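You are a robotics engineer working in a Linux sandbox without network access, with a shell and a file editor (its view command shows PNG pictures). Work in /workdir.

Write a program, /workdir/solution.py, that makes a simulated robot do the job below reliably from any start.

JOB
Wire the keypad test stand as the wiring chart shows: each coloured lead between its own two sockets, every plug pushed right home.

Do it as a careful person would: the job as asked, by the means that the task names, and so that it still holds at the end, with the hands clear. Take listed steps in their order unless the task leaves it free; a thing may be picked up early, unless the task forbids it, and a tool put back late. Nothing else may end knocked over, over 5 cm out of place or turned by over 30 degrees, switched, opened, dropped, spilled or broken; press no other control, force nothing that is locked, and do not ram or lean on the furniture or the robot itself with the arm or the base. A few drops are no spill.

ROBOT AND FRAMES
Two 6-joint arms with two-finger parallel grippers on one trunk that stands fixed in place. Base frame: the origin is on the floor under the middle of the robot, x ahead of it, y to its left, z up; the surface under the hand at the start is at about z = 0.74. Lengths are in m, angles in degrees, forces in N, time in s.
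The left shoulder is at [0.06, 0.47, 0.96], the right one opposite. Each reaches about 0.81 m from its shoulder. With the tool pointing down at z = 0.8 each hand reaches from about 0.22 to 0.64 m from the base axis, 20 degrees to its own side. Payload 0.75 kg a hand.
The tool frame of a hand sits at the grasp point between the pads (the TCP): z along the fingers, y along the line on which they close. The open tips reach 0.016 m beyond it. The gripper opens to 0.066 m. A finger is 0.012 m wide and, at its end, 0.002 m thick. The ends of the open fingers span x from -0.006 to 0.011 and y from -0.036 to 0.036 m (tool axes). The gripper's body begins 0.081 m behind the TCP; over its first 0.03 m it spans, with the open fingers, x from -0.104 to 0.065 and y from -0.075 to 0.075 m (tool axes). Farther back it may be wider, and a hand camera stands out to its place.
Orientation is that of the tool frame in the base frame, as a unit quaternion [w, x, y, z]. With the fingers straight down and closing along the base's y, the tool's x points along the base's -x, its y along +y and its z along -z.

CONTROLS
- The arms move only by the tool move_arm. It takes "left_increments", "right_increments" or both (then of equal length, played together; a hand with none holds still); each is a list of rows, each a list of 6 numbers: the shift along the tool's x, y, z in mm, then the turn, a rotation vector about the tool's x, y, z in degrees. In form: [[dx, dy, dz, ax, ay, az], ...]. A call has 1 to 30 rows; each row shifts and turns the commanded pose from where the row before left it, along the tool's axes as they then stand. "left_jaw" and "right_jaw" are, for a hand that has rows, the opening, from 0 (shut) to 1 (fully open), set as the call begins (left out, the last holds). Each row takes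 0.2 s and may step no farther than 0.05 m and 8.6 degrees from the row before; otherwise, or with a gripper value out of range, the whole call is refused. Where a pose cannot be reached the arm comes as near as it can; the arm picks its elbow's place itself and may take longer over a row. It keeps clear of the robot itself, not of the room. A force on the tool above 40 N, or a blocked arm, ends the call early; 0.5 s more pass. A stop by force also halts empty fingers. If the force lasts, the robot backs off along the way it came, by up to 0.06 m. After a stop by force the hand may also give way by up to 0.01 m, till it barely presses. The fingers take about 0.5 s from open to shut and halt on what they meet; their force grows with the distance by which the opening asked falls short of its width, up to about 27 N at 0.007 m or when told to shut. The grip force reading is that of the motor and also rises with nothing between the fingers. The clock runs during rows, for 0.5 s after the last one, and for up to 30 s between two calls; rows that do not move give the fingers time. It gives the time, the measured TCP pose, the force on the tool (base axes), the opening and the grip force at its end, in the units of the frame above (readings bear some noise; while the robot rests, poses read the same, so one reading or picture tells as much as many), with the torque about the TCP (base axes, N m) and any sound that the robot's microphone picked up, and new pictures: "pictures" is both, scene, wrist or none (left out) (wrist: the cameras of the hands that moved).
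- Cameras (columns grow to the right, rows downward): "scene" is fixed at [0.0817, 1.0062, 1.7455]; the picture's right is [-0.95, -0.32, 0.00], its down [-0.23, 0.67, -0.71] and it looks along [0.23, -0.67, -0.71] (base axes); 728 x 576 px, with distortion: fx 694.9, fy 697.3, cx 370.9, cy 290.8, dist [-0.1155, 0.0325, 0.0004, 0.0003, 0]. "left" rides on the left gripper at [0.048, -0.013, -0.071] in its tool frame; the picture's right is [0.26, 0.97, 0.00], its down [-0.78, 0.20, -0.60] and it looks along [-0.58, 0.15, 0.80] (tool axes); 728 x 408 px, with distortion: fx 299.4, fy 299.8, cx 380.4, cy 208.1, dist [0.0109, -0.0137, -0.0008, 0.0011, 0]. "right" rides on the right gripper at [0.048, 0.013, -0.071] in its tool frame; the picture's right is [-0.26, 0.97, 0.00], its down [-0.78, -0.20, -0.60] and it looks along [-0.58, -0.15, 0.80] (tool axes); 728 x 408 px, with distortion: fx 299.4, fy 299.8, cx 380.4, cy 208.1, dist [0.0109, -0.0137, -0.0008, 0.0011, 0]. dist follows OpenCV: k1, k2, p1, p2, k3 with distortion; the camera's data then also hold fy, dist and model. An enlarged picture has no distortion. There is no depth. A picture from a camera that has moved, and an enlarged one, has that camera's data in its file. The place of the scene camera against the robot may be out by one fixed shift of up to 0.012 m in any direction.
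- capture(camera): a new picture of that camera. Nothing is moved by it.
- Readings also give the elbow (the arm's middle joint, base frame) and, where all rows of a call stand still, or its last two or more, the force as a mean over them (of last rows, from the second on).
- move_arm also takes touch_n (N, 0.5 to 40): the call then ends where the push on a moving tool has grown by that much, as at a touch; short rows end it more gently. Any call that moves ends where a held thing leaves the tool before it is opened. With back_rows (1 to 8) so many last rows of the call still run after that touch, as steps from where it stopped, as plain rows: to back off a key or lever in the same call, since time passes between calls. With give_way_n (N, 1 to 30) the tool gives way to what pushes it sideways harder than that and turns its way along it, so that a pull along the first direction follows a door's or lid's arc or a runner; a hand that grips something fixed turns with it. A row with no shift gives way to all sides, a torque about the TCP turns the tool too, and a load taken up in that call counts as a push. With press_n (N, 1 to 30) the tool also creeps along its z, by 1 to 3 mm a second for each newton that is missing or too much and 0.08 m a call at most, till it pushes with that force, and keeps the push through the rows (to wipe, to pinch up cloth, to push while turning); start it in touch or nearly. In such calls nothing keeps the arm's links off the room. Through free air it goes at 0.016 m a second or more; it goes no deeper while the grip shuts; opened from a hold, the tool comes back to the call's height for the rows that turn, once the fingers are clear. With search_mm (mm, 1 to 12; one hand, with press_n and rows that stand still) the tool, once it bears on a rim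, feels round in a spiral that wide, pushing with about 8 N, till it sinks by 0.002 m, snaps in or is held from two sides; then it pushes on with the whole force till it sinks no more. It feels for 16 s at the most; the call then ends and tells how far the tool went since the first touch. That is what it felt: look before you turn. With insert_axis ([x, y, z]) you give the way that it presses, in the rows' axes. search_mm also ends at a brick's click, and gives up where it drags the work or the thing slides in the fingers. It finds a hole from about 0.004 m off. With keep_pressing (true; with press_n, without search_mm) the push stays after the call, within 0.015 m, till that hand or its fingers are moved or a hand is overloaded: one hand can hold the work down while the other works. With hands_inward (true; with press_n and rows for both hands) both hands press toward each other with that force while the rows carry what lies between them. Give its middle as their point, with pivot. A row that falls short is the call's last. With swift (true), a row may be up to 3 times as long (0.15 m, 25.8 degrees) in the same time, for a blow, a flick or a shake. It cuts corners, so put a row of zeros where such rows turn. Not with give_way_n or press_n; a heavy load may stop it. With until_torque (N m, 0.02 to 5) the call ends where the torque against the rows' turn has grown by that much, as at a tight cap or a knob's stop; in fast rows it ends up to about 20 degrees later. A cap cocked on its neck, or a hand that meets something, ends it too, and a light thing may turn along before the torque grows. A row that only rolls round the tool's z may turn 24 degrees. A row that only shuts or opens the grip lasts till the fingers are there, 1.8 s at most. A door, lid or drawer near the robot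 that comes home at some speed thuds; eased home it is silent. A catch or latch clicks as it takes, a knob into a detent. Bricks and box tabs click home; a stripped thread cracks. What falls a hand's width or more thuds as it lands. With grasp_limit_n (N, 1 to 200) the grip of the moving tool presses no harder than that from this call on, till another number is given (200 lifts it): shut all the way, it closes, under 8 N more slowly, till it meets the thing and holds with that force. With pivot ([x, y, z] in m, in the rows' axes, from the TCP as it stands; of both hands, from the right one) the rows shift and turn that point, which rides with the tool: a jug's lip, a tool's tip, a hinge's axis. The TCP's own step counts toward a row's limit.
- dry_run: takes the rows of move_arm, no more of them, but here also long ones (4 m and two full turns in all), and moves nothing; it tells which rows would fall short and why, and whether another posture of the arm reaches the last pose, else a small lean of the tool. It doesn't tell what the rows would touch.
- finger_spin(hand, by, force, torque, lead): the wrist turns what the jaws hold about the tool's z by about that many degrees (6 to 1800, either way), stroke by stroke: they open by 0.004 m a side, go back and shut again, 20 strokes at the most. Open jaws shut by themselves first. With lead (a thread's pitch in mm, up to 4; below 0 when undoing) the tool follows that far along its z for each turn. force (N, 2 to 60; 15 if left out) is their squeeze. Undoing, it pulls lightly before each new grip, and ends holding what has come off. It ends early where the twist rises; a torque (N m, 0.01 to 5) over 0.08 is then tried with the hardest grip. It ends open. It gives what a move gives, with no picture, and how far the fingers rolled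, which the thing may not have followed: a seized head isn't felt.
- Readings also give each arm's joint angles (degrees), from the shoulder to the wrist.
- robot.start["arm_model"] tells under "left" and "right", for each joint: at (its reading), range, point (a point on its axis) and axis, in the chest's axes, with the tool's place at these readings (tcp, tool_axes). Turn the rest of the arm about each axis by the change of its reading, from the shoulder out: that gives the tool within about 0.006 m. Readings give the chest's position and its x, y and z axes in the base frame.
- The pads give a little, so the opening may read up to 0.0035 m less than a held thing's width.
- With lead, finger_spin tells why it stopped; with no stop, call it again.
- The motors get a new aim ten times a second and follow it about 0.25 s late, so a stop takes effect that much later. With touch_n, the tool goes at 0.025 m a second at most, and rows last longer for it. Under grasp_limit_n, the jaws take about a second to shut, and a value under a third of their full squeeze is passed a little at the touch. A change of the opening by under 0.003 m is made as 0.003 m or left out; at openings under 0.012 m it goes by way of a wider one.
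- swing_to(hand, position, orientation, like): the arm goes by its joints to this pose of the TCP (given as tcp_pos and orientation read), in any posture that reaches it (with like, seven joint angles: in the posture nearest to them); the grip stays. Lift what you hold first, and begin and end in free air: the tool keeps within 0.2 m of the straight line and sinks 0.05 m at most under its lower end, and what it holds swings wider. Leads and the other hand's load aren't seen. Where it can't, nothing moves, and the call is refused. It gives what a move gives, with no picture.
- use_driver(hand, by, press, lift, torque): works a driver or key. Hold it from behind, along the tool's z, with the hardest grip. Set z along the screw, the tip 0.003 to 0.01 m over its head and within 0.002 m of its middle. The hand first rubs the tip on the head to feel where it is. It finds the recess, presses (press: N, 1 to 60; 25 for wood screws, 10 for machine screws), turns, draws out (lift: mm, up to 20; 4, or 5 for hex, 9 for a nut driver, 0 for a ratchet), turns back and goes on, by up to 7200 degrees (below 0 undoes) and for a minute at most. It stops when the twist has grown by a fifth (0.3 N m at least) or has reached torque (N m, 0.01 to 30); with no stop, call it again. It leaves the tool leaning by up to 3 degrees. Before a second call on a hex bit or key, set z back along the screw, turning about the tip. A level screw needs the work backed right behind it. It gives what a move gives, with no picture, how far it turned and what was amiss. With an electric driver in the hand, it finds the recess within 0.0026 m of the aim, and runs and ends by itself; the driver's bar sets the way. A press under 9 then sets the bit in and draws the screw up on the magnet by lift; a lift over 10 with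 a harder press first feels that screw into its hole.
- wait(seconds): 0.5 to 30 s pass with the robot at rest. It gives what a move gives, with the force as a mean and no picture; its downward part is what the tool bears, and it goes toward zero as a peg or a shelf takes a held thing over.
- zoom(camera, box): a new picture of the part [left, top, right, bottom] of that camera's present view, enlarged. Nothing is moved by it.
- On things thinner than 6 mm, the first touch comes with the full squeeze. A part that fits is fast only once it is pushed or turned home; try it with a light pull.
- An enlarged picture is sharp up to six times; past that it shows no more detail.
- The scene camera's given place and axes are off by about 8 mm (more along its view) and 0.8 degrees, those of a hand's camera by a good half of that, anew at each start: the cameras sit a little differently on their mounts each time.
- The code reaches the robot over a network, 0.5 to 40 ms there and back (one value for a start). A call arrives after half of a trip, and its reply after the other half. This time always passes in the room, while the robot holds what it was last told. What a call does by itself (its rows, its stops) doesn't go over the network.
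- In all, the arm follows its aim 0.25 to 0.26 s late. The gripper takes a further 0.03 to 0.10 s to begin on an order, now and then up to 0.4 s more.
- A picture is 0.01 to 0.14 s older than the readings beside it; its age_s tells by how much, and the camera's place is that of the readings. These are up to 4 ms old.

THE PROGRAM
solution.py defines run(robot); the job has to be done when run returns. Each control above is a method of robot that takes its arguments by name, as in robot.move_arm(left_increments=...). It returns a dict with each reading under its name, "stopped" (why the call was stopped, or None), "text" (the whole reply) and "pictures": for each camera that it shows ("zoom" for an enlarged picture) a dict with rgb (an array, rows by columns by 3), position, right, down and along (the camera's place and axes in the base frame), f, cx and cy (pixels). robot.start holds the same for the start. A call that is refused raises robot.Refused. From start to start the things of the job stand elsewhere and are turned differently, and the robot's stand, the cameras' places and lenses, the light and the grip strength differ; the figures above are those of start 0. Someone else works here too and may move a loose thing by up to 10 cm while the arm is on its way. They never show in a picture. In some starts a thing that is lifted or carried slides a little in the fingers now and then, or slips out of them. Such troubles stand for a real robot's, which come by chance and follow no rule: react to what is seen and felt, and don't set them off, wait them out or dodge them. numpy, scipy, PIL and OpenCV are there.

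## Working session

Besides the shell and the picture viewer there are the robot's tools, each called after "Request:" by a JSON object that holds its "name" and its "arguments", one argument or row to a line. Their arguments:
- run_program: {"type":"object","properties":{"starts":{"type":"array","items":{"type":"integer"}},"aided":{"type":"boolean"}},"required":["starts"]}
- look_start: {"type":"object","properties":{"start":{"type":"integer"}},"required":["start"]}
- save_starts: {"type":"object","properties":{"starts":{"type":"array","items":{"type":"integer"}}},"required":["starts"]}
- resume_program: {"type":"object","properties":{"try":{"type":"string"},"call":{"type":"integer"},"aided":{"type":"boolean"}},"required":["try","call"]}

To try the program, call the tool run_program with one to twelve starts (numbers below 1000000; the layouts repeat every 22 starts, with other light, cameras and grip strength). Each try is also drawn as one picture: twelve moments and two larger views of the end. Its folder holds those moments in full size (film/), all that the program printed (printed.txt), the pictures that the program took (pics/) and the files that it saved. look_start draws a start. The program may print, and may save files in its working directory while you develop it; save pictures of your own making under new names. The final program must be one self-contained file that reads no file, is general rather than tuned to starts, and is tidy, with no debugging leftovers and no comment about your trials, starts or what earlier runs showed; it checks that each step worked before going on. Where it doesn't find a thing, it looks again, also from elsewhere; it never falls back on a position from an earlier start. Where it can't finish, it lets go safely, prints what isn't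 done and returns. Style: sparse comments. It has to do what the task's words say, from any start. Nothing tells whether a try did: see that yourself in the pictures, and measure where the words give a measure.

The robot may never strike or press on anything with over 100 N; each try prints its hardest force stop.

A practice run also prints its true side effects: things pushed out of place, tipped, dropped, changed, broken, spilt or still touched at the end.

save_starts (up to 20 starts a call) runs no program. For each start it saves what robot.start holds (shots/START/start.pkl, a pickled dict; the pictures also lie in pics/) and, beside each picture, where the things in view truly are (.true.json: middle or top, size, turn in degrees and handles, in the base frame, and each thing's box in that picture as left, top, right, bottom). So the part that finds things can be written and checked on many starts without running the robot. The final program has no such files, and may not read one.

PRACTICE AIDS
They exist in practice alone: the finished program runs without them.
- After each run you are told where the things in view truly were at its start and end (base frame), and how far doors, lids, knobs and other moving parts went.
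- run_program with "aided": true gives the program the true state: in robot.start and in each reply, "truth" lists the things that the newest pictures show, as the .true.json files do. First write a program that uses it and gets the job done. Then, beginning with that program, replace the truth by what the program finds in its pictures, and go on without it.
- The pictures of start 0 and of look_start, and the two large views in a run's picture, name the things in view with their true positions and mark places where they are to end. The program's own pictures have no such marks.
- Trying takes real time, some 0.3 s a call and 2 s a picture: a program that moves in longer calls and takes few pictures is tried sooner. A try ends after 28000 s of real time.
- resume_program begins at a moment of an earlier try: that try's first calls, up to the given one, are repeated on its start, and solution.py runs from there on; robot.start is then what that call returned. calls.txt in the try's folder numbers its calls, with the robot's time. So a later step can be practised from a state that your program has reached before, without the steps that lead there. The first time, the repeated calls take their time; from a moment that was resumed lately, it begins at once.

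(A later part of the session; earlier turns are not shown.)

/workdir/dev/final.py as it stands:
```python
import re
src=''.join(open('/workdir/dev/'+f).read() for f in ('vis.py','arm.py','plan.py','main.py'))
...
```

```bash
cd /workdir && ls && ls dev && python dev/final.py && wc dev/final_solution.py solution.py
```

```text
__pycache__
dev
pics
runs
shots
solution.py
start0
tmp
__pycache__
arm.py
base.py
dbg.py
final.py
final_solution.py
main.py
main1.py
mk.sh
old
plan.py
probe_old.py
t.py
test2.py
test2head.py
v1
v2
v3
v4
v5
v6
v6a
v7t
vis.py
  1613  10108  79225 dev/final_solution.py
  1608  10657  84231 solution.py
  3221  20765 163456 total
```

```bash
cd /workdir && cat dev/final.py dev/mk.sh; ls dev/v7t runs; sed -n 1,420p dev/final_solution.py
```

```text
import re
src=''.join(open('/workdir/dev/'+f).read() for f in ('vis.py','arm.py','plan.py','main.py'))
src='\n'.join(l for l in src.split('\n') if 'say(' not in l)
src=re.sub(r'\n\n+(?=(def |class |@|# [A-Z][a-z ]*\n\n))','\n\n\n',src)
src=re.sub(r'(\n# [A-Z][a-z ]*\n)\n\n',r'\1\n',src)
open('/workdir/dev/final_solution.py','w').write(src.rstrip('\n')+'\n')
#!/bin/bash
cd /workdir; cat dev/vis.py dev/arm.py dev/plan.py dev/dbg.py dev/main.py "$@" > solution.py; python -m py_compile solution.py && wc -l solution.py; python -m pyflakes solution.py 2>/dev/null
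dev/v7t:
arm.py
dbg.py
main.py
plan.py
vis.py

runs:
002_start1
004_start0
005_start0
005_start14
005_start16
005_start7
006_start6
006_start7
007_start0
007_start7
008_start7
009_start7
010_start7
011_start7
012_start7
013_start0
013_start14
013_start15
013_start7
014_start0
014_start14
014_start15
014_start3
014_start5
014_start9
015_start15
016_start23
016_start24
016_start26
016_start28
016_start3
016_start30
016_start32
016_start33
016_start34
016_start37
016_start38
016_start39
017_start24
017_start28
017_start30
017_start32
017_start34
017_start39
018_start40
018_start41
018_start42
018_start43
018_start44
018_start49
018_start51
018_start53
018_start57
018_start58
019_start0
020_start40
020_start45
020_start46
020_start47
020_start48
020_start50
020_start52
020_start54
020_start55
020_start56
020_start57
020_start62
021_start56
021_start59
021_start60
022_start56
022_start61
022_start63
023_start57
024_start54
025_start57
026_start54
027_start57
028_start57
029_start54
030_start57
031_start54
032_start46
033_start64
033_start65
033_start66
033_start67
033_start68
033_start69
033_start70
033_start71
033_start72
033_start73
033_start74
033_start75
"""Wires the keypad test stand as its chart shows.

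Places are given in the stand's frame: the origin is on the table under the middle socket, and x points into the sockets.
A pose is (position, axes) of the tool, and a plug is (origin, axis): the front of its body and the way its pin points.
"""
from collections import Counter, namedtuple
from contextlib import suppress
from functools import cache
from itertools import combinations, product

import cv2
import numpy as np
from scipy.ndimage import map_coordinates, maximum_filter
from scipy.optimize import approx_fprime, least_squares
from scipy.spatial.transform import Rotation

FORWARD, UP = np.array([1., 0, 0]), np.array([0, 0, 1.])

# The stand and the leads
TABLE_Z, SOCKET_Z, PITCH = 0.74, 0.035, 0.042
SOCKET_Y = np.array([0.232, 0.190, 0.148, 0.084, 0.042, 0, -0.042, -0.084, -0.148, -0.190, -0.232])
SOCKETS = np.array([[0, y, SOCKET_Z] for y in SOCKET_Y])
R_HOLE, R_DISC = 0.0026, 0.00794
STAND_BOXES = [([0, -0.254, -1], [0.12, 0.254, 0.06]), ([0.005, -0.106, -1], [0.12, 0.106, 0.072])]
ROOM_BOXES = [([0.16, -0.33, -1], [1, 0.3, 0.3]), ([-0.02, -2, -1], [1, -0.46, 2])]
BODY_R, BODY_L, PIN_L, CORD_R = 0.0065, 0.0331, 0.0136, 0.0023
BODY = [(0, 0.00545), (-0.001, BODY_R), (0.001 - BODY_L, BODY_R), (-BODY_L, 0.00545)]
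SLEEVE = [(-BODY_L, 0.004), (-BODY_L - 0.01, 0.0028)]
HUES = {'red': (2, 13), 'yellow': (47, 13), 'green': (138, 26), 'blue': (219, 17)}
COLOURS = ['black', *HUES]
SHEEN = {'black': 0.00018, **dict.fromkeys(HUES, 0)}

# The arms
JOINTS = [0, 1, 3, 4, 5, 6]
STILL = [[0.0] * 6]
TIP_X, TIP_Z = 0.0025, 0.016
FRICTION = np.radians([0.25, 0.5, 0.45, 0, 0.15, 0])
STIFFNESS = np.array([70, 160, 230, 50, 110, 50])
PLATFORM = np.array([0.24, 0, 0.95])

# Handling
OPENING, CARRY_Z, HOVER, DETOUR = 0.028, 0.065, 0.05, 4
TILTS, ROLLS = (5, 10, 15, 20, 25, 30), (0, 10, 20, 30, -10, -20)
AIMS = np.array([[0, 0, 0], [0, 0, 0], [0, 0, 0.8], [0, 0, -0.8], [0, 0.7, 0.4], [0, -0.7, 0.4]]) * 0.001
STROKES = [(5, 0, 0), (10, 0, 0), (15, 0, 0), (19, 0, -2), (21, 0, -4), (22, 0, 2), (24, 0, -6), (24, -4, 0), (24, 4, -2),
           (26, 0, -7), (26, 0, 4), (28, -3, -4), (28, 3, -4), (28, 0, 0)]

# Where to look from, and where to look: (x, y, z, yaw, tilt) and (x, y)
SOCKET_VIEWS = [(-0.15, 0.08, 0.2, 14, 30), (-0.13, 0.02, 0.15, 22, 36), (-0.2, 0.06, 0.22, 10, 38), (-0.14, 0.14, 0.16, 30, 36),
                (-0.09, 0.1, 0.22, 20, 24), (-0.14, 0.2, 0.24, 30, 30), (-0.2, 0.14, 0.2, 22, 38), (-0.14, -0.04, 0.24, 0, 32)]
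SWEEP = np.array([*product([-0.08], np.arange(-0.35, 0.5, 0.12)), *product([0.04], (0.42, 0.33, -0.33)),
                  *product([-0.19], (0.3, 0.1, -0.1, -0.3))])

# First guesses for fitting a plug's outline: (direction, slide, pitch)
LYING = ([(way, slide, 0) for way in (1, -1) for slide in (0, 0.006, -0.006, 0.012, -0.012)]
         + [(1, slide, pitch) for pitch in (-0.2, 0.15) for slide in (0, 0.005, -0.005)])
HELD = [(1, slide, pitch) for pitch in (0, 0.2, -0.2) for slide in (0, 0.006, -0.006)]
SEATED = [(1, slide, 0) for slide in (0, -0.005, 0.004, -0.009)]

Fit = namedtuple('Fit', 'count share origin axis')
Stretch = namedtuple('Stretch', 'back point axis shown')


class Failed(Exception):
    pass


# Geometry

def rotv(v):
    return Rotation.from_rotvec(v).as_matrix()


def unit(v):
    v = np.asarray(v, float)
    return v / np.linalg.norm(v, axis=-1, keepdims=True)


def turn(axis, deg):
    return Rotation.from_euler(axis, deg, degrees=True).as_matrix()


def rotation_vector(R):
    return Rotation.from_matrix(R).as_rotvec()


def frame(axis):
    side = unit(np.cross([0.01, 0.02, 1], axis))
    return np.stack([axis, side, np.cross(axis, side)], 1)


def heading(axis):
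    return np.degrees(np.arctan2(axis[1], axis[0]))


def tool_axes(yaw=0, tilt=0, roll=0):
    return turn('z', yaw) @ turn('x', roll) @ turn('y', -tilt) @ np.diag([-1., 1, -1])


def backed(pose, distance):
    return pose[0] - pose[1][:, 2] * distance, pose[1]


def shifted(pose, by):
    return pose[0] + by, pose[1]


def in_tool(pose, origin, axis):
    return pose[1].T @ (origin - pose[0]), pose[1].T @ axis


class Cam:
    def __init__(self, pic, R=None, p=None):
        self.pic, self.rgb = pic, pic['rgb']
        self.R = np.stack([pic['right'], pic['down'], pic['along']], 1) if R is None else R
        self.p = np.array(pic['position'], float) if p is None else p
        self.f = np.array([pic['f'], pic.get('fy', pic['f'])])
        self.c = np.array([pic['cx'], pic['cy']])
        self.dist = pic.get('dist')

    def at(self, R, p):
        return Cam(self.pic, R, p)

    def moved(self, x, about):
        D = rotv(x[3:6])
        return self.at(D @ self.R, about + D @ (self.p - about) + x[:3])

    def px(self, P):
        d = (np.asarray(P) - self.p) @ self.R
        z = np.maximum(d[..., 2], 1e-3)
        x, y = d[..., 0] / z, d[..., 1] / z
        if self.dist is not None:
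            k1, k2, p1, p2, _ = self.dist
            r2 = np.minimum(x * x + y * y, 2.5)
            g = 1 + k1 * r2 + k2 * r2 * r2
            x, y = x * g + 2 * p1 * x * y + p2 * (r2 + 2 * x * x), y * g + p1 * (r2 + 2 * y * y) + 2 * p2 * x * y
        return np.stack([x, y], -1) * self.f + self.c

    def ray(self, uv):
        n = (np.asarray(uv, float) - self.c) / self.f
        if self.dist is not None:
            n = cv2.undistortPoints(n.reshape(-1, 1, 2), np.eye(3), np.array(self.dist)).reshape(n.shape)
        return unit(np.concatenate([n, np.ones(n.shape[:-1] + (1,))], -1) @ self.R.T)

    def sees(self, P, margin=0):
        u = self.px(P)
        h, w = self.rgb.shape[:2]
        return (u[..., 0] > margin) & (u[..., 0] < w - 1 - margin) & (u[..., 1] > margin) & (u[..., 1] < h - 1 - margin)

    def warp(self, img, P, fill=0):
        u = self.px(P).astype(np.float32)
        return cv2.remap(img, u[..., 0], u[..., 1], cv2.INTER_LINEAR, borderValue=fill)


def sample(img, uv):
    return map_coordinates(img, [uv[..., 1], uv[..., 0]], order=1, cval=np.nan)


def brightness(rgb, blur=0.7):
    return cv2.GaussianBlur(np.log(rgb.max(2).astype(np.float32) + 12), (0, 0), blur)


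def disc(width):
    return cv2.getStructuringElement(cv2.MORPH_ELLIPSE, (int(width) | 1,) * 2)


def opened(mask, width):
    return cv2.morphologyEx(mask.astype(np.uint8), cv2.MORPH_OPEN, disc(width))


def robust(e):
    return np.sign(e) * np.sqrt(np.log1p(e * e))


# Seeing the sockets and the chart

def socket_template(res, blur, outside):
    n = int(R_DISC * 1.3 / res)
    k = (np.arange(4 * (2 * n + 1)) - (4 * n + 1.5)) * res / 4
    r = np.hypot(k[:, None], k[None])
    t = np.where(r > R_DISC + 0.0006, outside, 0.) + (abs(r - R_HOLE) < 0.0003) + (abs(r - R_DISC - 0.0003) < 0.0003)
    return cv2.GaussianBlur(cv2.resize(t.astype(np.float32), (2 * n + 1,) * 2, interpolation=cv2.INTER_AREA), (0, 0), blur / res)


def socket_score(img, res, blur, scales):
    best = np.zeros(img.shape, np.float32)
    for s in scales:
        for outside in (0.4, 1.2):
            t = socket_template(res / s, blur / s, outside)
            n = len(t) // 2
            best[n:-n, n:-n] = np.maximum(best[n:-n, n:-n], cv2.matchTemplate(img, t, cv2.TM_CCOEFF_NORMED))
    return best


def find_sockets(cam):
    res = 0.0009
    Y, Z = np.meshgrid(cam.p[1] + np.arange(0.45, -0.45, -res), np.arange(0.14, -0.08, -res))
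    P = np.stack([np.full(Y.shape, -0.01), Y, Z], -1)
    img = cam.warp(brightness(cam.rgb, 0.4), P)
    score = socket_score(img, res, 0.0009, (0.76, 0.87, 1, 1.15, 1.32)) * cam.sees(P, 8)
    i, j = np.nonzero((score == maximum_filter(score, 11)) & (score > 0.55))
    k = np.argsort(-score[i, j])[:60]
    i, j = i[k], j[k]
    pts, val = P[i, j][:, 1:], score[i, j]
    found = {}
    for a in range(len(pts)):
        for b in range(len(pts)):
            d = pts[a] - pts[b]
            if not (0.65 < d[0] / PITCH < 1.45 and abs(d[1]) < 0.35 * d[0]):
                continue
            for s in (3, 4, 5, 6):
                got = {s: a, s + 1: b}
                for t in sorted(range(11), key=lambda t: abs(t - s - 0.5))[2:]:
                    near = sorted(got, key=lambda m: abs(m - t))[:3]
                    line = np.polyfit(SOCKET_Y[near], pts[[got[m] for m in near]], 1)
                    e = np.linalg.norm((pts - (line[0] * SOCKET_Y[t] + line[1])) * [1, 1.7], axis=1)
                    if e.min() < 0.005 + 0.03 * abs(SOCKET_Y[t] - SOCKET_Y[near[0]]):
                        got[t] = int(e.argmin())
                found[tuple(sorted(got.items()))] = val[list(got.values())].sum()
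    if not found:
        return {}
    return {t: cam.px(P[i[m], j[m]]) for t, m in max(found, key=found.get)}


def pose_from_sockets(cam, found):
    centres, uv = SOCKETS[list(found)], np.array(list(found.values()))
    d = cam.ray(uv)
    hit = cam.p + d * ((SOCKET_Z - cam.p[2]) / d[:, 2])[:, None]
    cam, about = cam.at(cam.R, cam.p - (hit - centres).mean(0)), centres.mean(0)
    r = least_squares(lambda x: np.r_[(cam.moved(x, about).px(centres) - uv).ravel(), x[4] * 100], np.zeros(6), loss='soft_l1')
    return cam.moved(r.x, about), abs(r.fun).max()


def socket_shift(cam, socket, reach):
    res = 0.0004
    k = np.arange(-reach - 0.012, reach + 0.012, res)
    patch = np.stack(np.broadcast_arrays(0., k[None], k[:, None]), -1)
    score = socket_score(cam.warp(brightness(cam.rgb), SOCKETS[socket] + patch), res, res, (0.94, 1, 1.06))
    return patch[np.unravel_index(score.argmax(), score.shape)], score.max()


def ring_points(cam, centres, half, usable=None, radii=(R_HOLE, R_DISC)):
    g = brightness(cam.rgb)
    a = np.arange(48) * np.pi / 24
    out_dir = np.stack([0 * a, np.cos(a), np.sin(a)], 1)
    uv, which, ring = [], [], []
    for n, c in enumerate(centres):
        px = np.linalg.norm(c - cam.p) / cam.f[0]
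        step = min(0.0001, px / 2)
        for k, r in enumerate(radii):
            t = r + np.arange(-half, half, step)
            prof = sample(g, cam.px(c + out_dir[:, None] * t[None, :, None]))
            ok = np.isfinite(prof).all(1)
            prof = np.nan_to_num(prof)
            w = max(2, int(round((max(0.0006, 1.5 * px) if k == 0 else max(0.0002, 0.7 * px)) / step)))
            w = min(w, len(t) // 2 - 2)
            mid, lo, hi = prof[:, w:-w], prof[:, :-2 * w], prof[:, 2 * w:]
            floor = lo.min(1, keepdims=True)
            ridge, rise = mid - (lo + hi) / 2 - abs(hi - lo) / 4, np.exp(hi - floor) - np.exp(lo - floor)
            s = cv2.GaussianBlur(ridge if k == 0 else rise, (5, 1), 1)
            j = s.argmax(1)
            ok &= (s.max(1) > (0.12 if k == 0 else 0.3)) & (j > 0) & (j < s.shape[1] - 1)
            j = np.clip(j, 1, s.shape[1] - 2)
            l, m, h = (s[np.arange(48), j + d] for d in (-1, 0, 1))
            found = cam.px(c + out_dir * (t[j + w] + step * (h - l) / np.maximum(2 * (2 * m - l - h), 1e-9))[:, None])
            if usable is not None:
                ok &= sample(usable, found) > 0.5
            uv.append(found[ok])
            which += [n] * ok.sum()
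            ring += [k] * ok.sum()
    return np.vstack(uv), np.array(which, int), np.array(ring, int)


def ring_radius(cam, uv, centres):
    d = cam.ray(uv)
    hit = cam.p + d * ((centres[:, 0] - cam.p[0]) / d[:, 0])[:, None]
    return np.linalg.norm(hit - centres, axis=1)


def fit_rings(cam, views, which, about, sigma):
    x = np.zeros(6)
    for half in (0.0018, 0.0012, 0.001):
        seen = []
        for pic, usable in views:
            c = Cam(pic, cam.R, cam.p)
            ids = np.array([i for i in which if c.moved(x, about).sees(SOCKETS[i], 4)])
            if len(ids):
                uv, w, k = ring_points(c.moved(x, about), SOCKETS[ids], half, usable)
                noise = np.maximum(0.00012, 0.7 * np.linalg.norm(SOCKETS[ids[w]] - cam.p, axis=1) / c.f[0])
                seen.append((c, uv, SOCKETS[ids[w]], np.array([R_HOLE, R_DISC])[k], noise))
        if not seen:
            return None, 0

        def errors(x):
            return np.concatenate([(ring_radius(c.moved(x, about), uv, centre) - r) / noise for c, uv, centre, r, noise in seen])
        wide, scale = half / 0.001, [0.001] * 3 + [0.01] * 3
        x = least_squares(lambda x: np.r_[robust(errors(x) / wide), x / sigma], x, x_scale=scale, max_nfev=20).x
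    return cam.moved(x, about), (abs(errors(x)) < 1).sum()


def chart_dots(cam):
    res = 0.0007
    Y, Z = np.meshgrid(np.arange(0.42, -0.42, -res), np.arange(0.32, 0.1, -res))
    img = cam.warp(cam.rgb, np.stack([np.full(Y.shape, 0.25), Y, Z], -1))
    around = np.stack([np.cos(np.arange(24) * np.pi / 12), np.sin(np.arange(24) * np.pi / 12)], 1)
    dots = []
    for colour in COLOURS:
        mask = (colour_mask(img, colour, 0.001 / res) > 0.6).astype(np.uint8)
        depth = cv2.GaussianBlur(cv2.distanceTransform(mask, cv2.DIST_L2, 5), (0, 0), 1)
        for i, j in zip(*np.nonzero((depth == maximum_filter(depth, 21)) & (depth > 0.0033 / res) & (depth < 0.008 / res))):
            if np.nanmean(sample(mask.astype(np.float32), [j, i] + around * (1.3 * depth[i, j] + 5))) < 0.2:
                dots.append((Y[i, j], Z[i, j], colour))
    return sorted(dots, reverse=True)


def read_chart(cam):
    dots = chart_dots(cam)
    at = np.array([d[:2] for d in dots])
    for a, b in combinations(range(len(dots)), 2):
        along = unit(at[b] - at[a])
        row = [k for k in range(len(dots)) if abs((at[k] - at[a]) @ [along[1], -along[0]]) < 0.004]
        if sorted(dots[k][2] for k in row) != sorted(COLOURS * 2):
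            continue
        for spare in range(11):
            sockets = np.delete(np.arange(11), spare)
            if abs(np.polyval(np.polyfit(SOCKET_Y[sockets], at[row, 0], 2), SOCKET_Y[sockets]) - at[row, 0]).max() < 0.0035:
                return {int(s): dots[k][2] for s, k in zip(sockets, row)}
    return None


# Seeing the plugs

def colour_mask(rgb, colour, px_per_mm):
    if colour == 'black':
        g = brightness(rgb)
        k = int(24 * px_per_mm) | 1
        depth = cv2.morphologyEx(g, cv2.MORPH_BLACKHAT, np.ones((k, k), np.uint8))
        sat = cv2.cvtColor(cv2.GaussianBlur(rgb, (0, 0), 1), cv2.COLOR_RGB2HSV)[..., 1] / 255
        return (np.clip((depth - 0.25) / 0.3, 0, 1) * np.clip((0.55 - sat) / 0.15, 0, 1)).astype(np.float32)
    hsv = cv2.cvtColor(cv2.GaussianBlur(rgb.astype(np.float32), (0, 0), 0.6), cv2.COLOR_RGB2HSV)
    hue, width = HUES[colour]
    off = abs((hsv[..., 0] - hue + 180) % 360 - 180)
    return np.clip((width - off) / 5 + 1, 0, 1) * np.clip((hsv[..., 1] - 0.3) / 0.15, 0, 1) * (hsv[..., 2] > 22)


def foreign(rgb, colour, px_per_mm):
    masks = [colour_mask(rgb, c, px_per_mm) > 0.5 for c in HUES if c != colour]
    if colour != 'black':
        masks.append((colour_mask(rgb, 'black', px_per_mm / 3) > 0.9) & (np.ptp(cv2.blur(rgb, (3, 3)), axis=2) < 16))
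    return opened(np.any(masks, 0), 2.4 * px_per_mm)


def table_grid(x0, x1, y0, y1, res=0.001, z=BODY_R):
    X, Y = np.meshgrid(np.arange(x0, x1, res), np.arange(y0, y1, res), indexing='ij')
    return np.stack([X, Y, np.full(X.shape, z)], -1)


@cache
def plug_templates():
    k = np.arange(-36, 37) * 0.001
    out = []
    for a in np.radians(np.arange(0, 360, 5)):
        s = k[:, None] * np.cos(a) + k[None] * np.sin(a)
        w = abs(k[None] * np.cos(a) - k[:, None] * np.sin(a))
        parts = [(1.0, (abs(s) < 0.015) & (w < 0.0058)), (-0.7, (abs(s) < 0.015) & (w > 0.009) & (w < 0.012)),
                 (-0.45, (s > 0.020) & (s < 0.027) & (w < 0.006)), (0.25, (s < -0.018) & (s > -0.029) & (w < 0.0025)),
                 (-0.3, (s < -0.021) & (s > -0.029) & (w > 0.0055) & (w < 0.009))]
        out.append((a, sum(g * m / m.sum() for g, m in parts).astype(np.float32)))
    return out


def find_plugs(cam, colour, grid, usable):
    known = cam.sees(grid, 1) & (cam.warp(usable, grid) > 0.5)
    top = cam.warp(cam.rgb, grid)
    top[~known] = 0
    m = colour_mask(top, colour, 1).astype(np.float32)
    m = np.where(m > 0.1, cv2.morphologyEx(m, cv2.MORPH_CLOSE, disc(7)), m)
    crossed = cv2.dilate(foreign(top, colour, 1) * known, disc(3)) > 0
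    m[crossed] = np.maximum(cv2.morphologyEx(m * ~crossed, cv2.MORPH_CLOSE, disc(17)), 0.3)[crossed]
    core = opened((m > 0.5) & known, 9)
    m = np.pad(np.where(known, m, 0.35).astype(np.float32), 60, constant_values=0.35)
    n, _, stats, _ = cv2.connectedComponentsWithStats(core)
    found = []
    for x, y, w, h, area in stats[1:]:
        if area > 1600:
            continue
        crop = m[y + 16:y + h + 104, x + 16:x + w + 104]
        score = np.array([cv2.matchTemplate(crop, t, cv2.TM_CCORR) for _, t in plug_templates()])
        for _ in range(2):
            k, i, j = np.unravel_index(score.argmax(), score.shape)
            a, centre = plug_templates()[k][0], grid[0, 0] + np.array([y - 8 + i, x - 8 + j, 0]) * 0.001
            found.append((float(score[k, i, j]), centre, np.array([np.cos(a), np.sin(a), 0])))
            score[:, max(0, i - 11):i + 12, max(0, j - 11):j + 12] = 0
    kept = []
    for f in sorted(found, key=lambda f: -f[0]):
        if f[0] > 0.62 and all(abs((f[1] - k[1]) @ k[2]) > 0.028 or abs(np.cross(f[1] - k[1], k[2])[2]) > 0.011 for k in kept):
            kept.append(f)
    return kept


def on_table(cam, usable, centre, axis):
    grey = cam.rgb.max(2)
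    beside = np.array([[s, w, 0] for s in np.linspace(-0.02, 0.02, 9) for w in np.linspace(0.011, 0.035, 9)])
    bare = (grey > 0.5 * np.percentile(grey[usable > 0], 70)) & (np.ptp(cam.rgb, axis=2) < 0.25 * grey)
    seen = np.where(usable > 0, bare, 0.5).astype(np.float32)
    sides = [sample(seen, cam.px(centre + beside * [1, side, 1] @ frame(axis).T)) for side in (1, -1)]
    return all(np.nan_to_num(side, nan=0.5).mean() > 0.36 for side in sides)


def distinct(plugs):
    kept = []
    for plug in sorted(plugs, key=lambda f: -f[0]):
        if all(np.linalg.norm(plug[1] - plug[2] * BODY_L / 2 - k[1] + k[2] * BODY_L / 2) > 0.018 for k in kept):
            kept.append(plug)
    return kept


def guesses(origin, axis, variants):
    axes, middle = frame(axis), origin - axis * BODY_L / 2
    turned = [(axes @ [way * np.cos(pitch), 0, np.sin(pitch)], slide) for way, slide, pitch in variants]
```

```bash
cd /workdir && for f in vis arm plan main dbg; do cmp dev/$f.py dev/v7t/$f.py; done; sed -n 420,900p dev/final_solution.py
```

```text
dev/main.py dev/v7t/main.py differ: byte 3443, line 72
    turned = [(axes @ [way * np.cos(pitch), 0, np.sin(pitch)], slide) for way, slide, pitch in variants]
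    return [(middle + axis * slide + a * BODY_L / 2, a) for a, slide in turned]


def outline(cam, origin, axes, profile, spacing):
    a = np.arange(72) * np.pi / 36
    local = np.vstack([np.stack([np.full(72, s), r * np.cos(a), r * np.sin(a)], 1) for s, r in profile])
    uv = cam.px(origin + local @ axes.T)
    hull = cv2.convexHull(uv.astype(np.float32), returnPoints=False)[:, 0]
    hull = np.r_[hull, hull[0]]
    seg = np.diff(uv[hull], axis=0)
    run = np.r_[0, np.cumsum(np.linalg.norm(seg, axis=1))]
    at = np.arange(spacing / 2, run[-1], spacing)
    k = np.searchsorted(run, at) - 1
    w = ((at - run[k]) / (run[k + 1] - run[k]))[:, None]
    return local[hull[k]] * (1 - w) + local[hull[k + 1]] * w, unit(seg[k][:, ::-1] * [1, -1]), uv[hull[:-1]].astype(np.float32)


def silhouette(cam, origin, axis, radius, length):
    return outline(cam, origin, frame(axis), [(0, radius), (-length, radius)], 50)[2].round().astype(np.int32)


def plug_edges(cam, img, mask, usable, origin, axes, reach):
    scale = cam.f[0] / ((origin - cam.p) @ cam.R[:, 2])
    parts = [outline(cam, origin, axes, profile, max(2., scale * 0.0006)) for profile in (BODY, SLEEVE)]
    local, normal = (np.vstack(v) for v in list(zip(*parts))[:2])
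    uv = cam.px(origin + local @ axes.T)
    other = [parts[1][2]] * len(parts[0][0]) + [parts[0][2]] * len(parts[1][0])
    shown = np.array([cv2.pointPolygonTest(hull, tuple(u), True) < -0.0005 * scale for hull, u in zip(other, uv)])
    shown &= sample(usable, uv) > 0.5
    half = max(2., reach * scale)
    t = np.arange(-half - 3, half + 3.01, 0.5)
    Q = uv[:, None] + normal[:, None] * t[None, :, None]
    prof, own = np.nan_to_num(np.stack([sample(img[..., c], Q) for c in range(3)], -1)), np.nan_to_num(sample(mask, Q))
    leaving = (own[:, :-12] - own[:, 12:] > 0.25) & (sample(usable, Q[:, 6:-6]) > 0.5)
    s = np.linalg.norm(prof[:, 8:-4] - prof[:, 4:-8], axis=2) * leaving
    j, rows = (s * np.exp(-0.5 * (t[6:-6] / half) ** 2)).argmax(1), np.arange(len(s))
    ok = shown & (s[rows, j] > 9) & (j > 0) & (j < s.shape[1] - 1)
    j = np.clip(j, 1, s.shape[1] - 2)
    l, m, h = (s[rows, j + d] for d in (-1, 0, 1))
    hit = uv + normal * (t[j + 6] + np.clip(0.5 * (h - l) / np.maximum(2 * (2 * m - l - h), 1e-6), -0.5, 0.5))[:, None]
    return local[ok], normal[ok], hit[ok], scale, shown.sum()


def fit_outline(cam, img, mask, usable, colour, origin, axis, sigma):
    start, start_axes = origin, frame(axis)
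    for reach in (0.004, 0.003, 0.002, 0.001, 0.0006):
        axes = frame(axis)
        local, normal, hit, scale, shown = plug_edges(cam, img, mask, usable, origin, axes, reach)
        if len(local) < 15:
            return Fit(0, 0, origin, axis)

        def pose(x):
            return origin + x[:3] * 0.001, rotv(axes[:, 1:] @ x[3:] * 0.03) @ axes

        def errors(o, A):
            return ((cam.px(o + local @ A.T) - hit) * normal).sum(1) - SHEEN[colour] * scale

        def cost(x):
            o, A = pose(x)
            moved = np.r_[(o - start) @ start_axes, A[:, 0] @ start_axes[:, 1:]]
            return np.r_[robust(errors(o, A) / max(0.5, reach * scale / 6)), moved / sigma]
        o, A = pose(least_squares(cost, np.zeros(5), max_nfev=15).x)
        good = (abs(errors(o, A)) < max(1.2, 0.0002 * scale)).sum()
        origin, axis = o, A[:, 0]
    return Fit(good, good / shown, origin, axis)


def fit_plug(cam, colour, guesses, sigma, usable):
    scale = 0.001 * cam.f[0] / ((guesses[0][0] - cam.p) @ cam.R[:, 2])
    img = cv2.GaussianBlur(cam.rgb.astype(np.float32), (0, 0), 0.8)
    mask = -2.5 * brightness(cam.rgb) if colour == 'black' else colour_mask(cam.rgb, colour, scale)
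    usable = usable * (1 - cv2.dilate(foreign(cam.rgb, colour, scale), disc(7)))
    fits = []
    for origin, axis in guesses:
        fits.append(fit_outline(cam, img, mask, usable, colour, origin, axis, sigma))
        if fits[-1].count > 60 and fits[-1].share > 0.85:
            break
    return max(fits, key=lambda f: f.count)


def plug_gap(cam, usable, origin, axis):
    gaps, a = np.arange(-0.003, 0.012, 0.0002), np.arange(60) * np.pi / 30
    free = usable.copy()
    cv2.fillConvexPoly(free, silhouette(cam, origin, axis, BODY_R + 0.0003, BODY_L), 0)
    ring = np.stack([0 * a, np.cos(a), np.sin(a)], 1)
    inner, outer = (cam.px(origin + gaps[:, None, None] * axis + ring * (R_DISC + d)) for d in (-0.0003, 0.0003))
    g, shown = brightness(cam.rgb), sample(free, inner) > 0.5
    step = (np.clip(np.nan_to_num(sample(g, outer) - sample(g, inner)), -0.5, 0.5) * shown).sum(1) / np.maximum(shown.sum(1), 10)
    return gaps[step.argmax()], step.max()


# Seeing the cords

def lower_lead(rgb, usable, pair):
    """Where two leads cross, the lower one is cut into more pieces."""
    masks = [opened((colour_mask(rgb, c, 0.6) > 0.6) * usable, 2) for c in pair]
    pieces = []
    for mask, other in (masks, masks[::-1]):
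        _, labels, stats, _ = cv2.connectedComponentsWithStats(mask)
        pieces.append(sum(k > 0 and stats[k, 4] > 60 for k in np.unique(labels[cv2.dilate(other, disc(7)) > 0])))
    return pair[np.argmax(pieces)] if pieces[0] != pieces[1] else None


def cord_mask(cam, usable, colour, near):
    scale = 0.001 * cam.f[0] / np.linalg.norm(near - cam.p)
    return cv2.GaussianBlur((colour_mask(cam.rgb, colour, scale) * usable).astype(np.float32), (0, 0), 1.3 * scale)


def trace_cord(cam, usable, colour, origin, axis):
    """Follows a cord back from its plug, also through short hidden stretches."""
    mask, step = cord_mask(cam, usable, colour, origin), 0.005
    kink, bend = (a.reshape(-1, 1) for a in np.meshgrid(np.linspace(-0.5, 0.5, 15), np.linspace(-0.14, 0.14, 9)))
    point, angle, cord = np.r_[(origin - axis * BODY_L)[:2], CORD_R], np.arctan2(-axis[1], -axis[0]), []
    for back in BODY_L + step * np.arange(1, 39):
        angles = angle + kink + bend * np.arange(12)
        ways = np.stack([np.cos(angles), np.sin(angles), 0 * angles], -1)
        support = np.nan_to_num(sample(mask, cam.px(point + np.cumsum(ways, 1) * step / 2)))
        k = np.argmax(support @ np.linspace(0.13, 0.04, 12) - 0.35 * kink[:, 0] ** 2 - 3 * bend[:, 0] ** 2)
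        point, angle = point + ways[k, :2].mean(0) * step, angles[k, 2]
        cord.append(Stretch(back, point, -ways[k, 2], support[k, 1] > 0.4))
        if len(cord) > 6 and not any(s.shown for s in cord[-7:]):
            break
    return cord


def last_cover(cam, cord, mask):
    """How far back from the plug another cord still lies on top of this one."""
    along = np.linspace(0, 0.004, 4)[:, None]
    hidden = [s.back for s in cord if (sample(mask, cam.px(s.point + s.axis * along)) > 0.9).any()]
    return max((back for back in hidden if back < 0.165), default=0)


def centre_on_cord(cam, usable, colour, point, axis):
    mask, side, along = cord_mask(cam, usable, colour, point), frame(axis)[:, 1], axis * np.linspace(-0.008, 0.008, 9)[:, None]
    offsets = np.arange(-0.014, 0.0145, 0.001)
    support = np.array([np.nan_to_num(sample(mask, cam.px(point + side * o + along))).mean() for o in offsets])
    k = np.argmax(support - 15 * abs(offsets))
    return point + side * offsets[k] if support[k] > 0.4 else None


def clutter(cam, usable, colour, origin, axis):
    scale = 0.001 * cam.f[0] / ((origin - cam.p) @ cam.R[:, 2])
    mask = foreign(cam.rgb, colour, scale)
    own = foreign(cam.rgb, 'red', scale) if colour == 'black' else (colour_mask(cam.rgb, colour, scale) > 0.5).astype(np.uint8)
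    cv2.fillConvexPoly(own, silhouette(cam, origin, axis, BODY_R + 0.002, BODY_L + 0.03), 0)
    return np.maximum(mask, own) * usable


def covered(cam, mask, origin, axis, span, half_width, upward):
    local = np.array([[-s, w, 0] for s in np.arange(*span, 0.002) for w in np.linspace(-half_width, half_width, 15)])
    patch = origin + local @ frame(axis).T
    shares = [np.nan_to_num(sample(mask, cam.px(patch + upward * h))).mean() for h in (-0.004, 0.006, 0.014, 0.022)]
    return np.dot(shares, [1, 1, 0.8, 0.4])


def draped(cam, usable, colour, origin, axis):
    """Whether another cord lies across the front of a held plug."""
    front = np.zeros(usable.shape, np.uint8)
    cv2.fillConvexPoly(front, silhouette(cam, origin, axis, BODY_R - 0.0015, 0.02), 1)
    mask = foreign(cam.rgb, colour, 0.001 * cam.f[0] / ((origin - cam.p) @ cam.R[:, 2]))
    return (mask * front * usable).sum() > 0.1 * (front * usable).sum()


# Moving an arm

def finger_corners(opening, side, up=0.03):
    k = up / 0.03
    c = np.array([[0.0075, 0, 0], [0.0075, 0.0016, 0], [-0.0025, 0, 0], [-0.0025, 0.0016, 0],
                  [0.0075 + 0.0059 * k, 0.0016 + 0.0136 * k, -up], [-0.0025 - 0.0103 * k, 0.0028 * k, -up],
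                  [-0.0025 - 0.0103 * k, 0.0016 + 0.0136 * k, -up], [0.0075 + 0.0059 * k, 0.0028 * k, -up]])
    return (c + [0, opening / 2, TIP_Z]) * [1, side, 1]


class Arm:
    def __init__(self, robot, name, stand):
        self.robot, self.name, self.stand = robot, name, stand
        self.side = 1 if name == 'left' else -1
        m, chest = robot.start['arm_model'][name], np.array(robot.start['chest position'])
        self.q0, self.limits = np.radians(m['at'])[JOINTS], np.radians(m['range'])[JOINTS]
        self.points, self.axes = np.array(m['point'])[JOINTS] + chest, unit(np.array(m['axis'])[JOINTS])
        self.p0, self.R0 = np.array(m['tcp']) + chest, Rotation.from_matrix(np.array(m['tool_axes']).T).as_matrix()
        self.offset = np.zeros(6)
        self.slack, self.sense, self.heard = np.zeros(6), np.zeros(6), ''
        self.forget()
        self.read(robot.start)
        self.aim = self.sent = self.q.copy()
        cam, (p, R, _) = Cam(robot.start['pictures'][name]), self.fk(self.q)
        self.mount_R, self.mount_p = Rotation.from_matrix(R.T @ cam.R).as_matrix(), R.T @ (cam.p - p)
        self.lens = robot.start['pictures'][name]
        self.nominal = self.in_hand()

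    def fk(self, q):
        R, t, axes, points = np.eye(3), np.zeros(3), [], []
        for a, p, Rj in zip(self.axes, self.points, rotv(self.axes * (q - self.q0)[:, None])):
            axes.append(R @ a)
            points.append(R @ p + t)
            t, R = t + R @ (p - Rj @ p), R @ Rj
        tcp = R @ self.p0 + t
        return tcp, R @ self.R0, np.vstack([np.cross(axes, tcp - np.array(points)).T, np.transpose(axes)])

    def ik(self, p, R, q):
        weight = np.array([1, 1, 1, 0.2, 0.2, 0.2])
        for _ in range(40):
            at, axes, J = self.fk(q)
            e = np.r_[p - at, rotation_vector(R @ axes.T)] * weight
            if abs(e).max() < 2e-6:
                break
            J = J * weight[:, None]
            d = np.linalg.solve(J.T @ J + 1e-5 * np.eye(6), J.T @ e)
            q = np.clip(q + d * min(1, 0.4 / abs(d).max()), *self.limits.T)
        return q, np.linalg.norm(e)

    def read(self, reply):
        self.reply = reply
        w, x, y, z = reply[self.name + '_orientation']
        self.q = self.ik(np.array(reply[self.name + '_tcp_pos']), Rotation.from_quat([x, y, z, w]).as_matrix(),
                         np.radians(reply[self.name + '_joint angles'])[JOINTS])[0]
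        self.opening, self.force = reply[self.name + '_opening'], np.array(reply[self.name + '_contact_force'])

    def pose(self, q=None):
        p, R, _ = self.fk((self.q if q is None else q) + self.offset)
        back = turn('z', -self.stand[3])
        return back @ (p - self.stand[:3]) + self.shift, self.twist @ back @ R

    def joints(self, p, R, near=None):
        out = turn('z', self.stand[3])
        p, R = out @ (p - self.shift) + self.stand[:3], out @ self.twist.T @ R
        if near is None:
            near = np.radians([0, 20, 95, 0, 65, 0])
            near[0] = -self.side * np.arctan2(*(p - self.points[0])[1::-1])
            spin = self.fk(near)[1].T @ R
            near[5] = -self.side * np.arctan2(spin[1, 0] - spin[0, 1], spin[0, 0] + spin[1, 1])
        q, error = self.ik(p, R, near + self.offset)
        return q - self.offset, error

    def room(self, q):
        """The gap between the hand and the platform that the arms stand on."""
        p, R, _ = self.fk(q)
        return (p - R[:, 2] * 0.07 - PLATFORM)[[0, 2]].max()

    def nearest(self, p, R, near):
        inward = unit((self.points[0] - self.stand[:3] - p) * [1, 1, 0])
        for back in np.arange(0, 0.3, 0.01):
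            q, error = self.joints(p + inward * back, R, near)
            if error < 1e-3 and q[2] > np.radians(21):
                lack = 0.006 - self.room(q)
                return q if lack < 0 else self.joints(p + inward * back + (FORWARD + UP) * lack, R, q)[0]
        raise Failed('a place is out of reach')

    def stands_at(self, cam):
        self.forget()
        R, (p0, R0) = cam.R @ self.mount_R.T, self.pose()
        self.shift, self.twist = cam.p - R @ self.mount_p - p0, R @ R0.T

    def forget(self):
        self.shift, self.twist = np.zeros(3), np.eye(3)

    def camera(self, pic=None, q=None):
        p, R = self.pose(q)
        return Cam(pic or self.lens, R @ self.mount_R, p + R @ self.mount_p)

    def in_hand(self, pic=None):
        return Cam(pic or self.lens, self.mount_R, self.mount_p)

    def unhidden(self, pic, grow=2):
        free = np.ones(pic['rgb'].shape[:2], np.uint8)
        for side in (1, -1):
            uv = self.in_hand(pic).px(finger_corners(self.opening, side, 0.07))
            cv2.fillConvexPoly(free, cv2.convexHull(np.clip(uv, -9000, 9000).round().astype(np.int32)), 0)
        return cv2.erode(free, np.ones((2 * grow + 1,) * 2, np.uint8)).astype(np.float32)

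    def rows(self, goal, step):
        start, (p, R, _), (p1, R1, _) = self.aim, self.fk(self.aim), self.fk(goal)
        turning = max(np.linalg.norm(rotation_vector(R.T @ R1)), abs(goal - start).max() * 0.7)
        n = int(max(1, np.ceil(np.linalg.norm(p1 - p) / step), np.ceil(turning / 0.14)))
        shift, out = (p1 - p) / n, []
        for i in range(1, n + 1):
            after = self.fk(start + (goal - start) * i / n)[1]
            w = np.degrees(rotation_vector(R.T @ after))
            parts = int(np.linalg.norm(w) // 8.5) + 1
            for k in range(parts):
                out.append(np.r_[(R @ rotv(np.radians(w) * k / parts)).T @ shift * 1000 / parts, w / parts].tolist())
            R = after
        self.aim = goal
        return out

    def send(self, rows, jaw=None, look=False):
        for i in range(0, len(rows), 30):
            args = {self.name + '_increments': rows[i:i + 30]}
            if jaw is not None:
                args[self.name + '_jaw'] = float(np.clip(jaw / 0.066, 0, 1))
            if look and i + 30 >= len(rows):
                args['pictures'] = 'wrist'
            try:
                self.read(self.robot.move_arm(**args))
            except self.robot.Refused as refusal:
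                self.aim = self.sent
                raise Failed(refusal)
            self.heard += str(self.reply.get('heard', ''))
            if self.reply['stopped'] or 'out of reach' in self.reply['text']:
                self.aim = self.sent = self.q.copy()
                self.slack = np.zeros(6)
                raise Failed(self.reply['stopped'] or 'the arm fell short')
        self.sent = self.aim
        return self.reply.get('pictures', {}).get(self.name)

    def move(self, *poses, step=0.04, rest=0, wait=0, **options):
        rows, goal = STILL * wait, self.q
        for p, R in poses:
            last, (p0, R0) = goal, self.pose(goal)
            close = np.linalg.norm(rotation_vector(R0.T @ R)) < 0.5 and np.linalg.norm(p0 - p) < 0.1
            goal = self.nearest(p, R, last if close else None)
            sense = np.clip((goal - last) / 0.002, -1, 1)
            rows = rows + self.rows(goal + self.slack + sense * FRICTION, step)
        pic = self.send(rows + STILL * rest, **options)
        self.sense = sense
        change = self.aim - self.q - sense * FRICTION - self.slack
        if len(rows) > 3 and abs(self.force).max() < 9:
            if self.opening > 0.016 and np.linalg.norm(self.fk(goal)[0] - self.fk(self.q)[0]) > 0.012:
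                self.aim = self.sent = self.aim - change
            elif abs(change[:3]).max() < 0.05:
                self.slack[:3] += 0.2 * change[:3]
        return pic

    def creep(self, *poses, step=0.005, rest=1, **options):
        rows, goal = [], self.q
        middle = self.aim - self.q - self.sense * FRICTION
        for p, R in poses:
            last, goal = goal, self.joints(p, R, goal)[0]
            self.sense = np.where(abs(goal - last) > 0.001, np.sign(goal - last), self.sense)
            rows += self.rows(goal + middle + self.sense * FRICTION, step)
        pic = self.send(rows + STILL * rest, **options)
        return pic

    def shove(self, goal):
        """Aims beyond what the hand bears on. A stop only takes the load off, so it is made once more."""
        for _ in range(2):
            try:
                return self.send(self.rows(goal, 0.045))
            except Failed as stop:
                if 'blocked' not in str(stop) or 'snap' in self.heard:
                    return

    def zoom(self, points, pad, cam=None):
        uv = (cam or self.camera()).px(np.array(points))
        width = np.clip(((np.ptp(uv, axis=0) + 2 * pad) * [1, 728 / 408]).max(), 122, 720)
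        size = np.array([width, width * 408 / 728])
        corner = np.clip((uv.max(0) + uv.min(0) - size) / 2, 0, [728, 408] - size)
        return self.picture([int(round(v)) for v in (*corner, *(corner + size))])

    def picture(self, box):
        pic = self.robot.zoom(camera=self.name, box=box)['pictures']['zoom']
        cam = Cam(pic)
        R = Rotation.from_matrix(cam.R @ self.nominal.R.T).as_matrix()
        self.q = self.ik(cam.p - R @ self.nominal.p, R, self.q)[0]
        return pic

    def finger_edges(self, cam):
        uv, normal = [], []
        for side in (1, -1):
            c = finger_corners(self.opening, side, 0.024)
            for a, b, n in ((4, 1, 24), (1, 0, 2), (0, 2, 12), (2, 5, 18)):
                u = cam.px(c[a] + (c[b] - c[a]) * np.linspace(0.1, 0.9, n)[:, None])
                uv.append(u)
                normal.append(np.tile(side * unit(u[-1] - u[0])[::-1] * [-1, 1], (n, 1)))
        return np.vstack(uv), np.vstack(normal)

    def calibrate_mount(self, pic):
        cam, g = self.in_hand(pic), brightness(pic['rgb'])
        uv, normal = self.finger_edges(cam)
        dark = cv2.GaussianBlur(cv2.morphologyEx(g, cv2.MORPH_CLOSE, np.ones((7, 7), np.uint8)), (0, 0), 2)

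        def contrast(shift):
            u = self.finger_edges(cam.at(cam.R, cam.p + shift))[0]
            return np.nan_to_num(np.minimum(sample(dark, u + 7 * normal) - sample(dark, u - 7 * normal), 0.8)).mean()
        across, along = np.arange(-8, 9) * 0.0017, np.arange(-5, 6, 2) * 0.0033
        shift = max((cam.R @ offset for offset in product(across, across, along)), key=contrast)
        x = np.r_[shift, 0, 0, 0]
        for half in (16, 10, 5, 3):
            uv, normal = self.finger_edges(cam.moved(x, cam.p))
            t = np.arange(-half, half + 0.1, 0.25)
            prof = np.exp(sample(g, uv[:, None] + normal[:, None] * t[:, None]))
            rise = np.nan_to_num(prof[:, 4:] - prof[:, :-4])
            hit, ok = uv + normal * t[rise.argmax(1) + 2, None], rise.max(1) > 7

            def errors(x):
                u, n = self.finger_edges(cam.moved(x, cam.p))
                return np.r_[((u - hit) * n).sum(1)[ok], x[3:] * 60]
            r = least_squares(errors, x, loss='cauchy', f_scale=max(0.6, half / 5), x_scale=[0.001] * 3 + [0.01] * 3)
            x = r.x
        if (abs(r.fun) < 1.2).sum() < 0.6 * len(uv):
            return False
        cam = cam.moved(x, cam.p)
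        self.mount_R, self.mount_p = cam.R, cam.p
        return True


# Planning

def hand_points(opening):
    t = np.linspace(0, 1, 7)[:, None]
    edges = []
    for side in (1, -1):
        c = finger_corners(opening, side)
        base = [[x, side * (opening / 2 + 0.04), -0.06] for x in (0.02, -0.025)]
        edges += [(c[1], c[4]), (c[3], c[6]), (c[2], c[5]), (c[4], base[0]), (c[6], base[1])]
        edges += [([-0.104, side * y, -0.081], [0.065, side * y, -0.081]) for y in (0.025, 0.075)]
        edges += [([0.03, side * 0.035, -0.052], [0.07, side * 0.035, -0.075])]
    return np.vstack([np.array(a) * (1 - t) + np.array(b) * t for a, b in edges])


def plug_box(socket):
    return SOCKETS[socket] - [0.045, BODY_R, BODY_R], SOCKETS[socket] + [0, BODY_R, BODY_R]


def clearance(p, R, opening, plugged):
    local = hand_points(opening)
    P = p + local @ R.T
    boxes = STAND_BOXES + ROOM_BOXES + [plug_box(s) for s in plugged]
    lo, hi = np.array(boxes).transpose(1, 0, 2)[:, :, None]
    return min(np.maximum(lo - P, P - hi).max(2).min(), P[local[:, 2] < -0.02, 2].min())


def crowding(gap):
    return np.inf if gap < 0.002 else (max(0, 0.01 - gap) / 0.005) ** 2


def strain(arm, p, R):
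    q, error = arm.joints(p, R)
    shoulder, elbow, roll, bend = *np.degrees(q[[1, 2, 5]]), np.degrees(q[4]) * np.cos(q[3])
    if error > 1e-4 or shoulder > 66 or elbow < 24 or bend < 3 or np.degrees(q[4]) > 120 or abs(roll) > 165:
        return np.inf
    posture = (max(0, shoulder - 50) / 10) ** 2 + (max(0, 45 - elbow) / 15) ** 2 + (max(0, 28 - bend) / 14) ** 2
    return posture + crowding(arm.room(q) - 0.008)


def grip_offset(tilt):
    return 0.018 if tilt > 10 else 0.02


def grip_pose(origin, axis, tilt):
    R = tool_axes(heading(axis), tilt)
    tip = origin - axis * grip_offset(tilt) + [0, 0, 0.005 * np.sin(np.radians(tilt)) - BODY_R]
    return tip - R @ [TIP_X, 0, TIP_Z], R


def pinch(point, axis, tilt):
    """The plug that would be gripped in the same pose as the cord at this point."""
    return np.r_[point[:2], BODY_R] + axis * grip_offset(tilt), axis, tilt


def nominal_hold(tilt):
    return in_tool(grip_pose(np.zeros(3), FORWARD, tilt), np.zeros(3), FORWARD)


def pick_cost(arm, origin, axis, tilt, plugged):
    pose = grip_pose(origin, axis, tilt)
    room = min(clearance(*pose, 0.022, plugged), clearance(*backed(pose, 0.025), OPENING, plugged))
    return 0.4 * strain(arm, *pose) + 0.1 * strain(arm, *backed(pose, HOVER)) + crowding(room) + ((tilt - 17) / 15) ** 2


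def socket_pose(held, socket, roll, depth):
    origin, axis = held
    R = tool_axes(0, np.degrees(np.arctan2(axis[2], -axis[0])), roll)
    R = rotv(np.cross(R @ axis, FORWARD + UP * 0.008)) @ R
    return SOCKETS[socket] + FORWARD * (depth - PIN_L) - R @ origin, R


def socket_cost(arm, held, socket, roll, plugged):
    pose = socket_pose(held, socket, roll, PIN_L)
    return crowding(clearance(*pose, 0.02, plugged - {socket}) + 0.001) + strain(arm, *pose) + (roll / 18) ** 2


def best_roll(arm, held, socket, plugged):
    best = (np.inf, 0)
    for roll in np.multiply(ROLLS, -arm.side):
        if (roll / 18) ** 2 < best[0]:
            best = min(best, (socket_cost(arm, held, socket, roll, plugged), roll))
    return best
```

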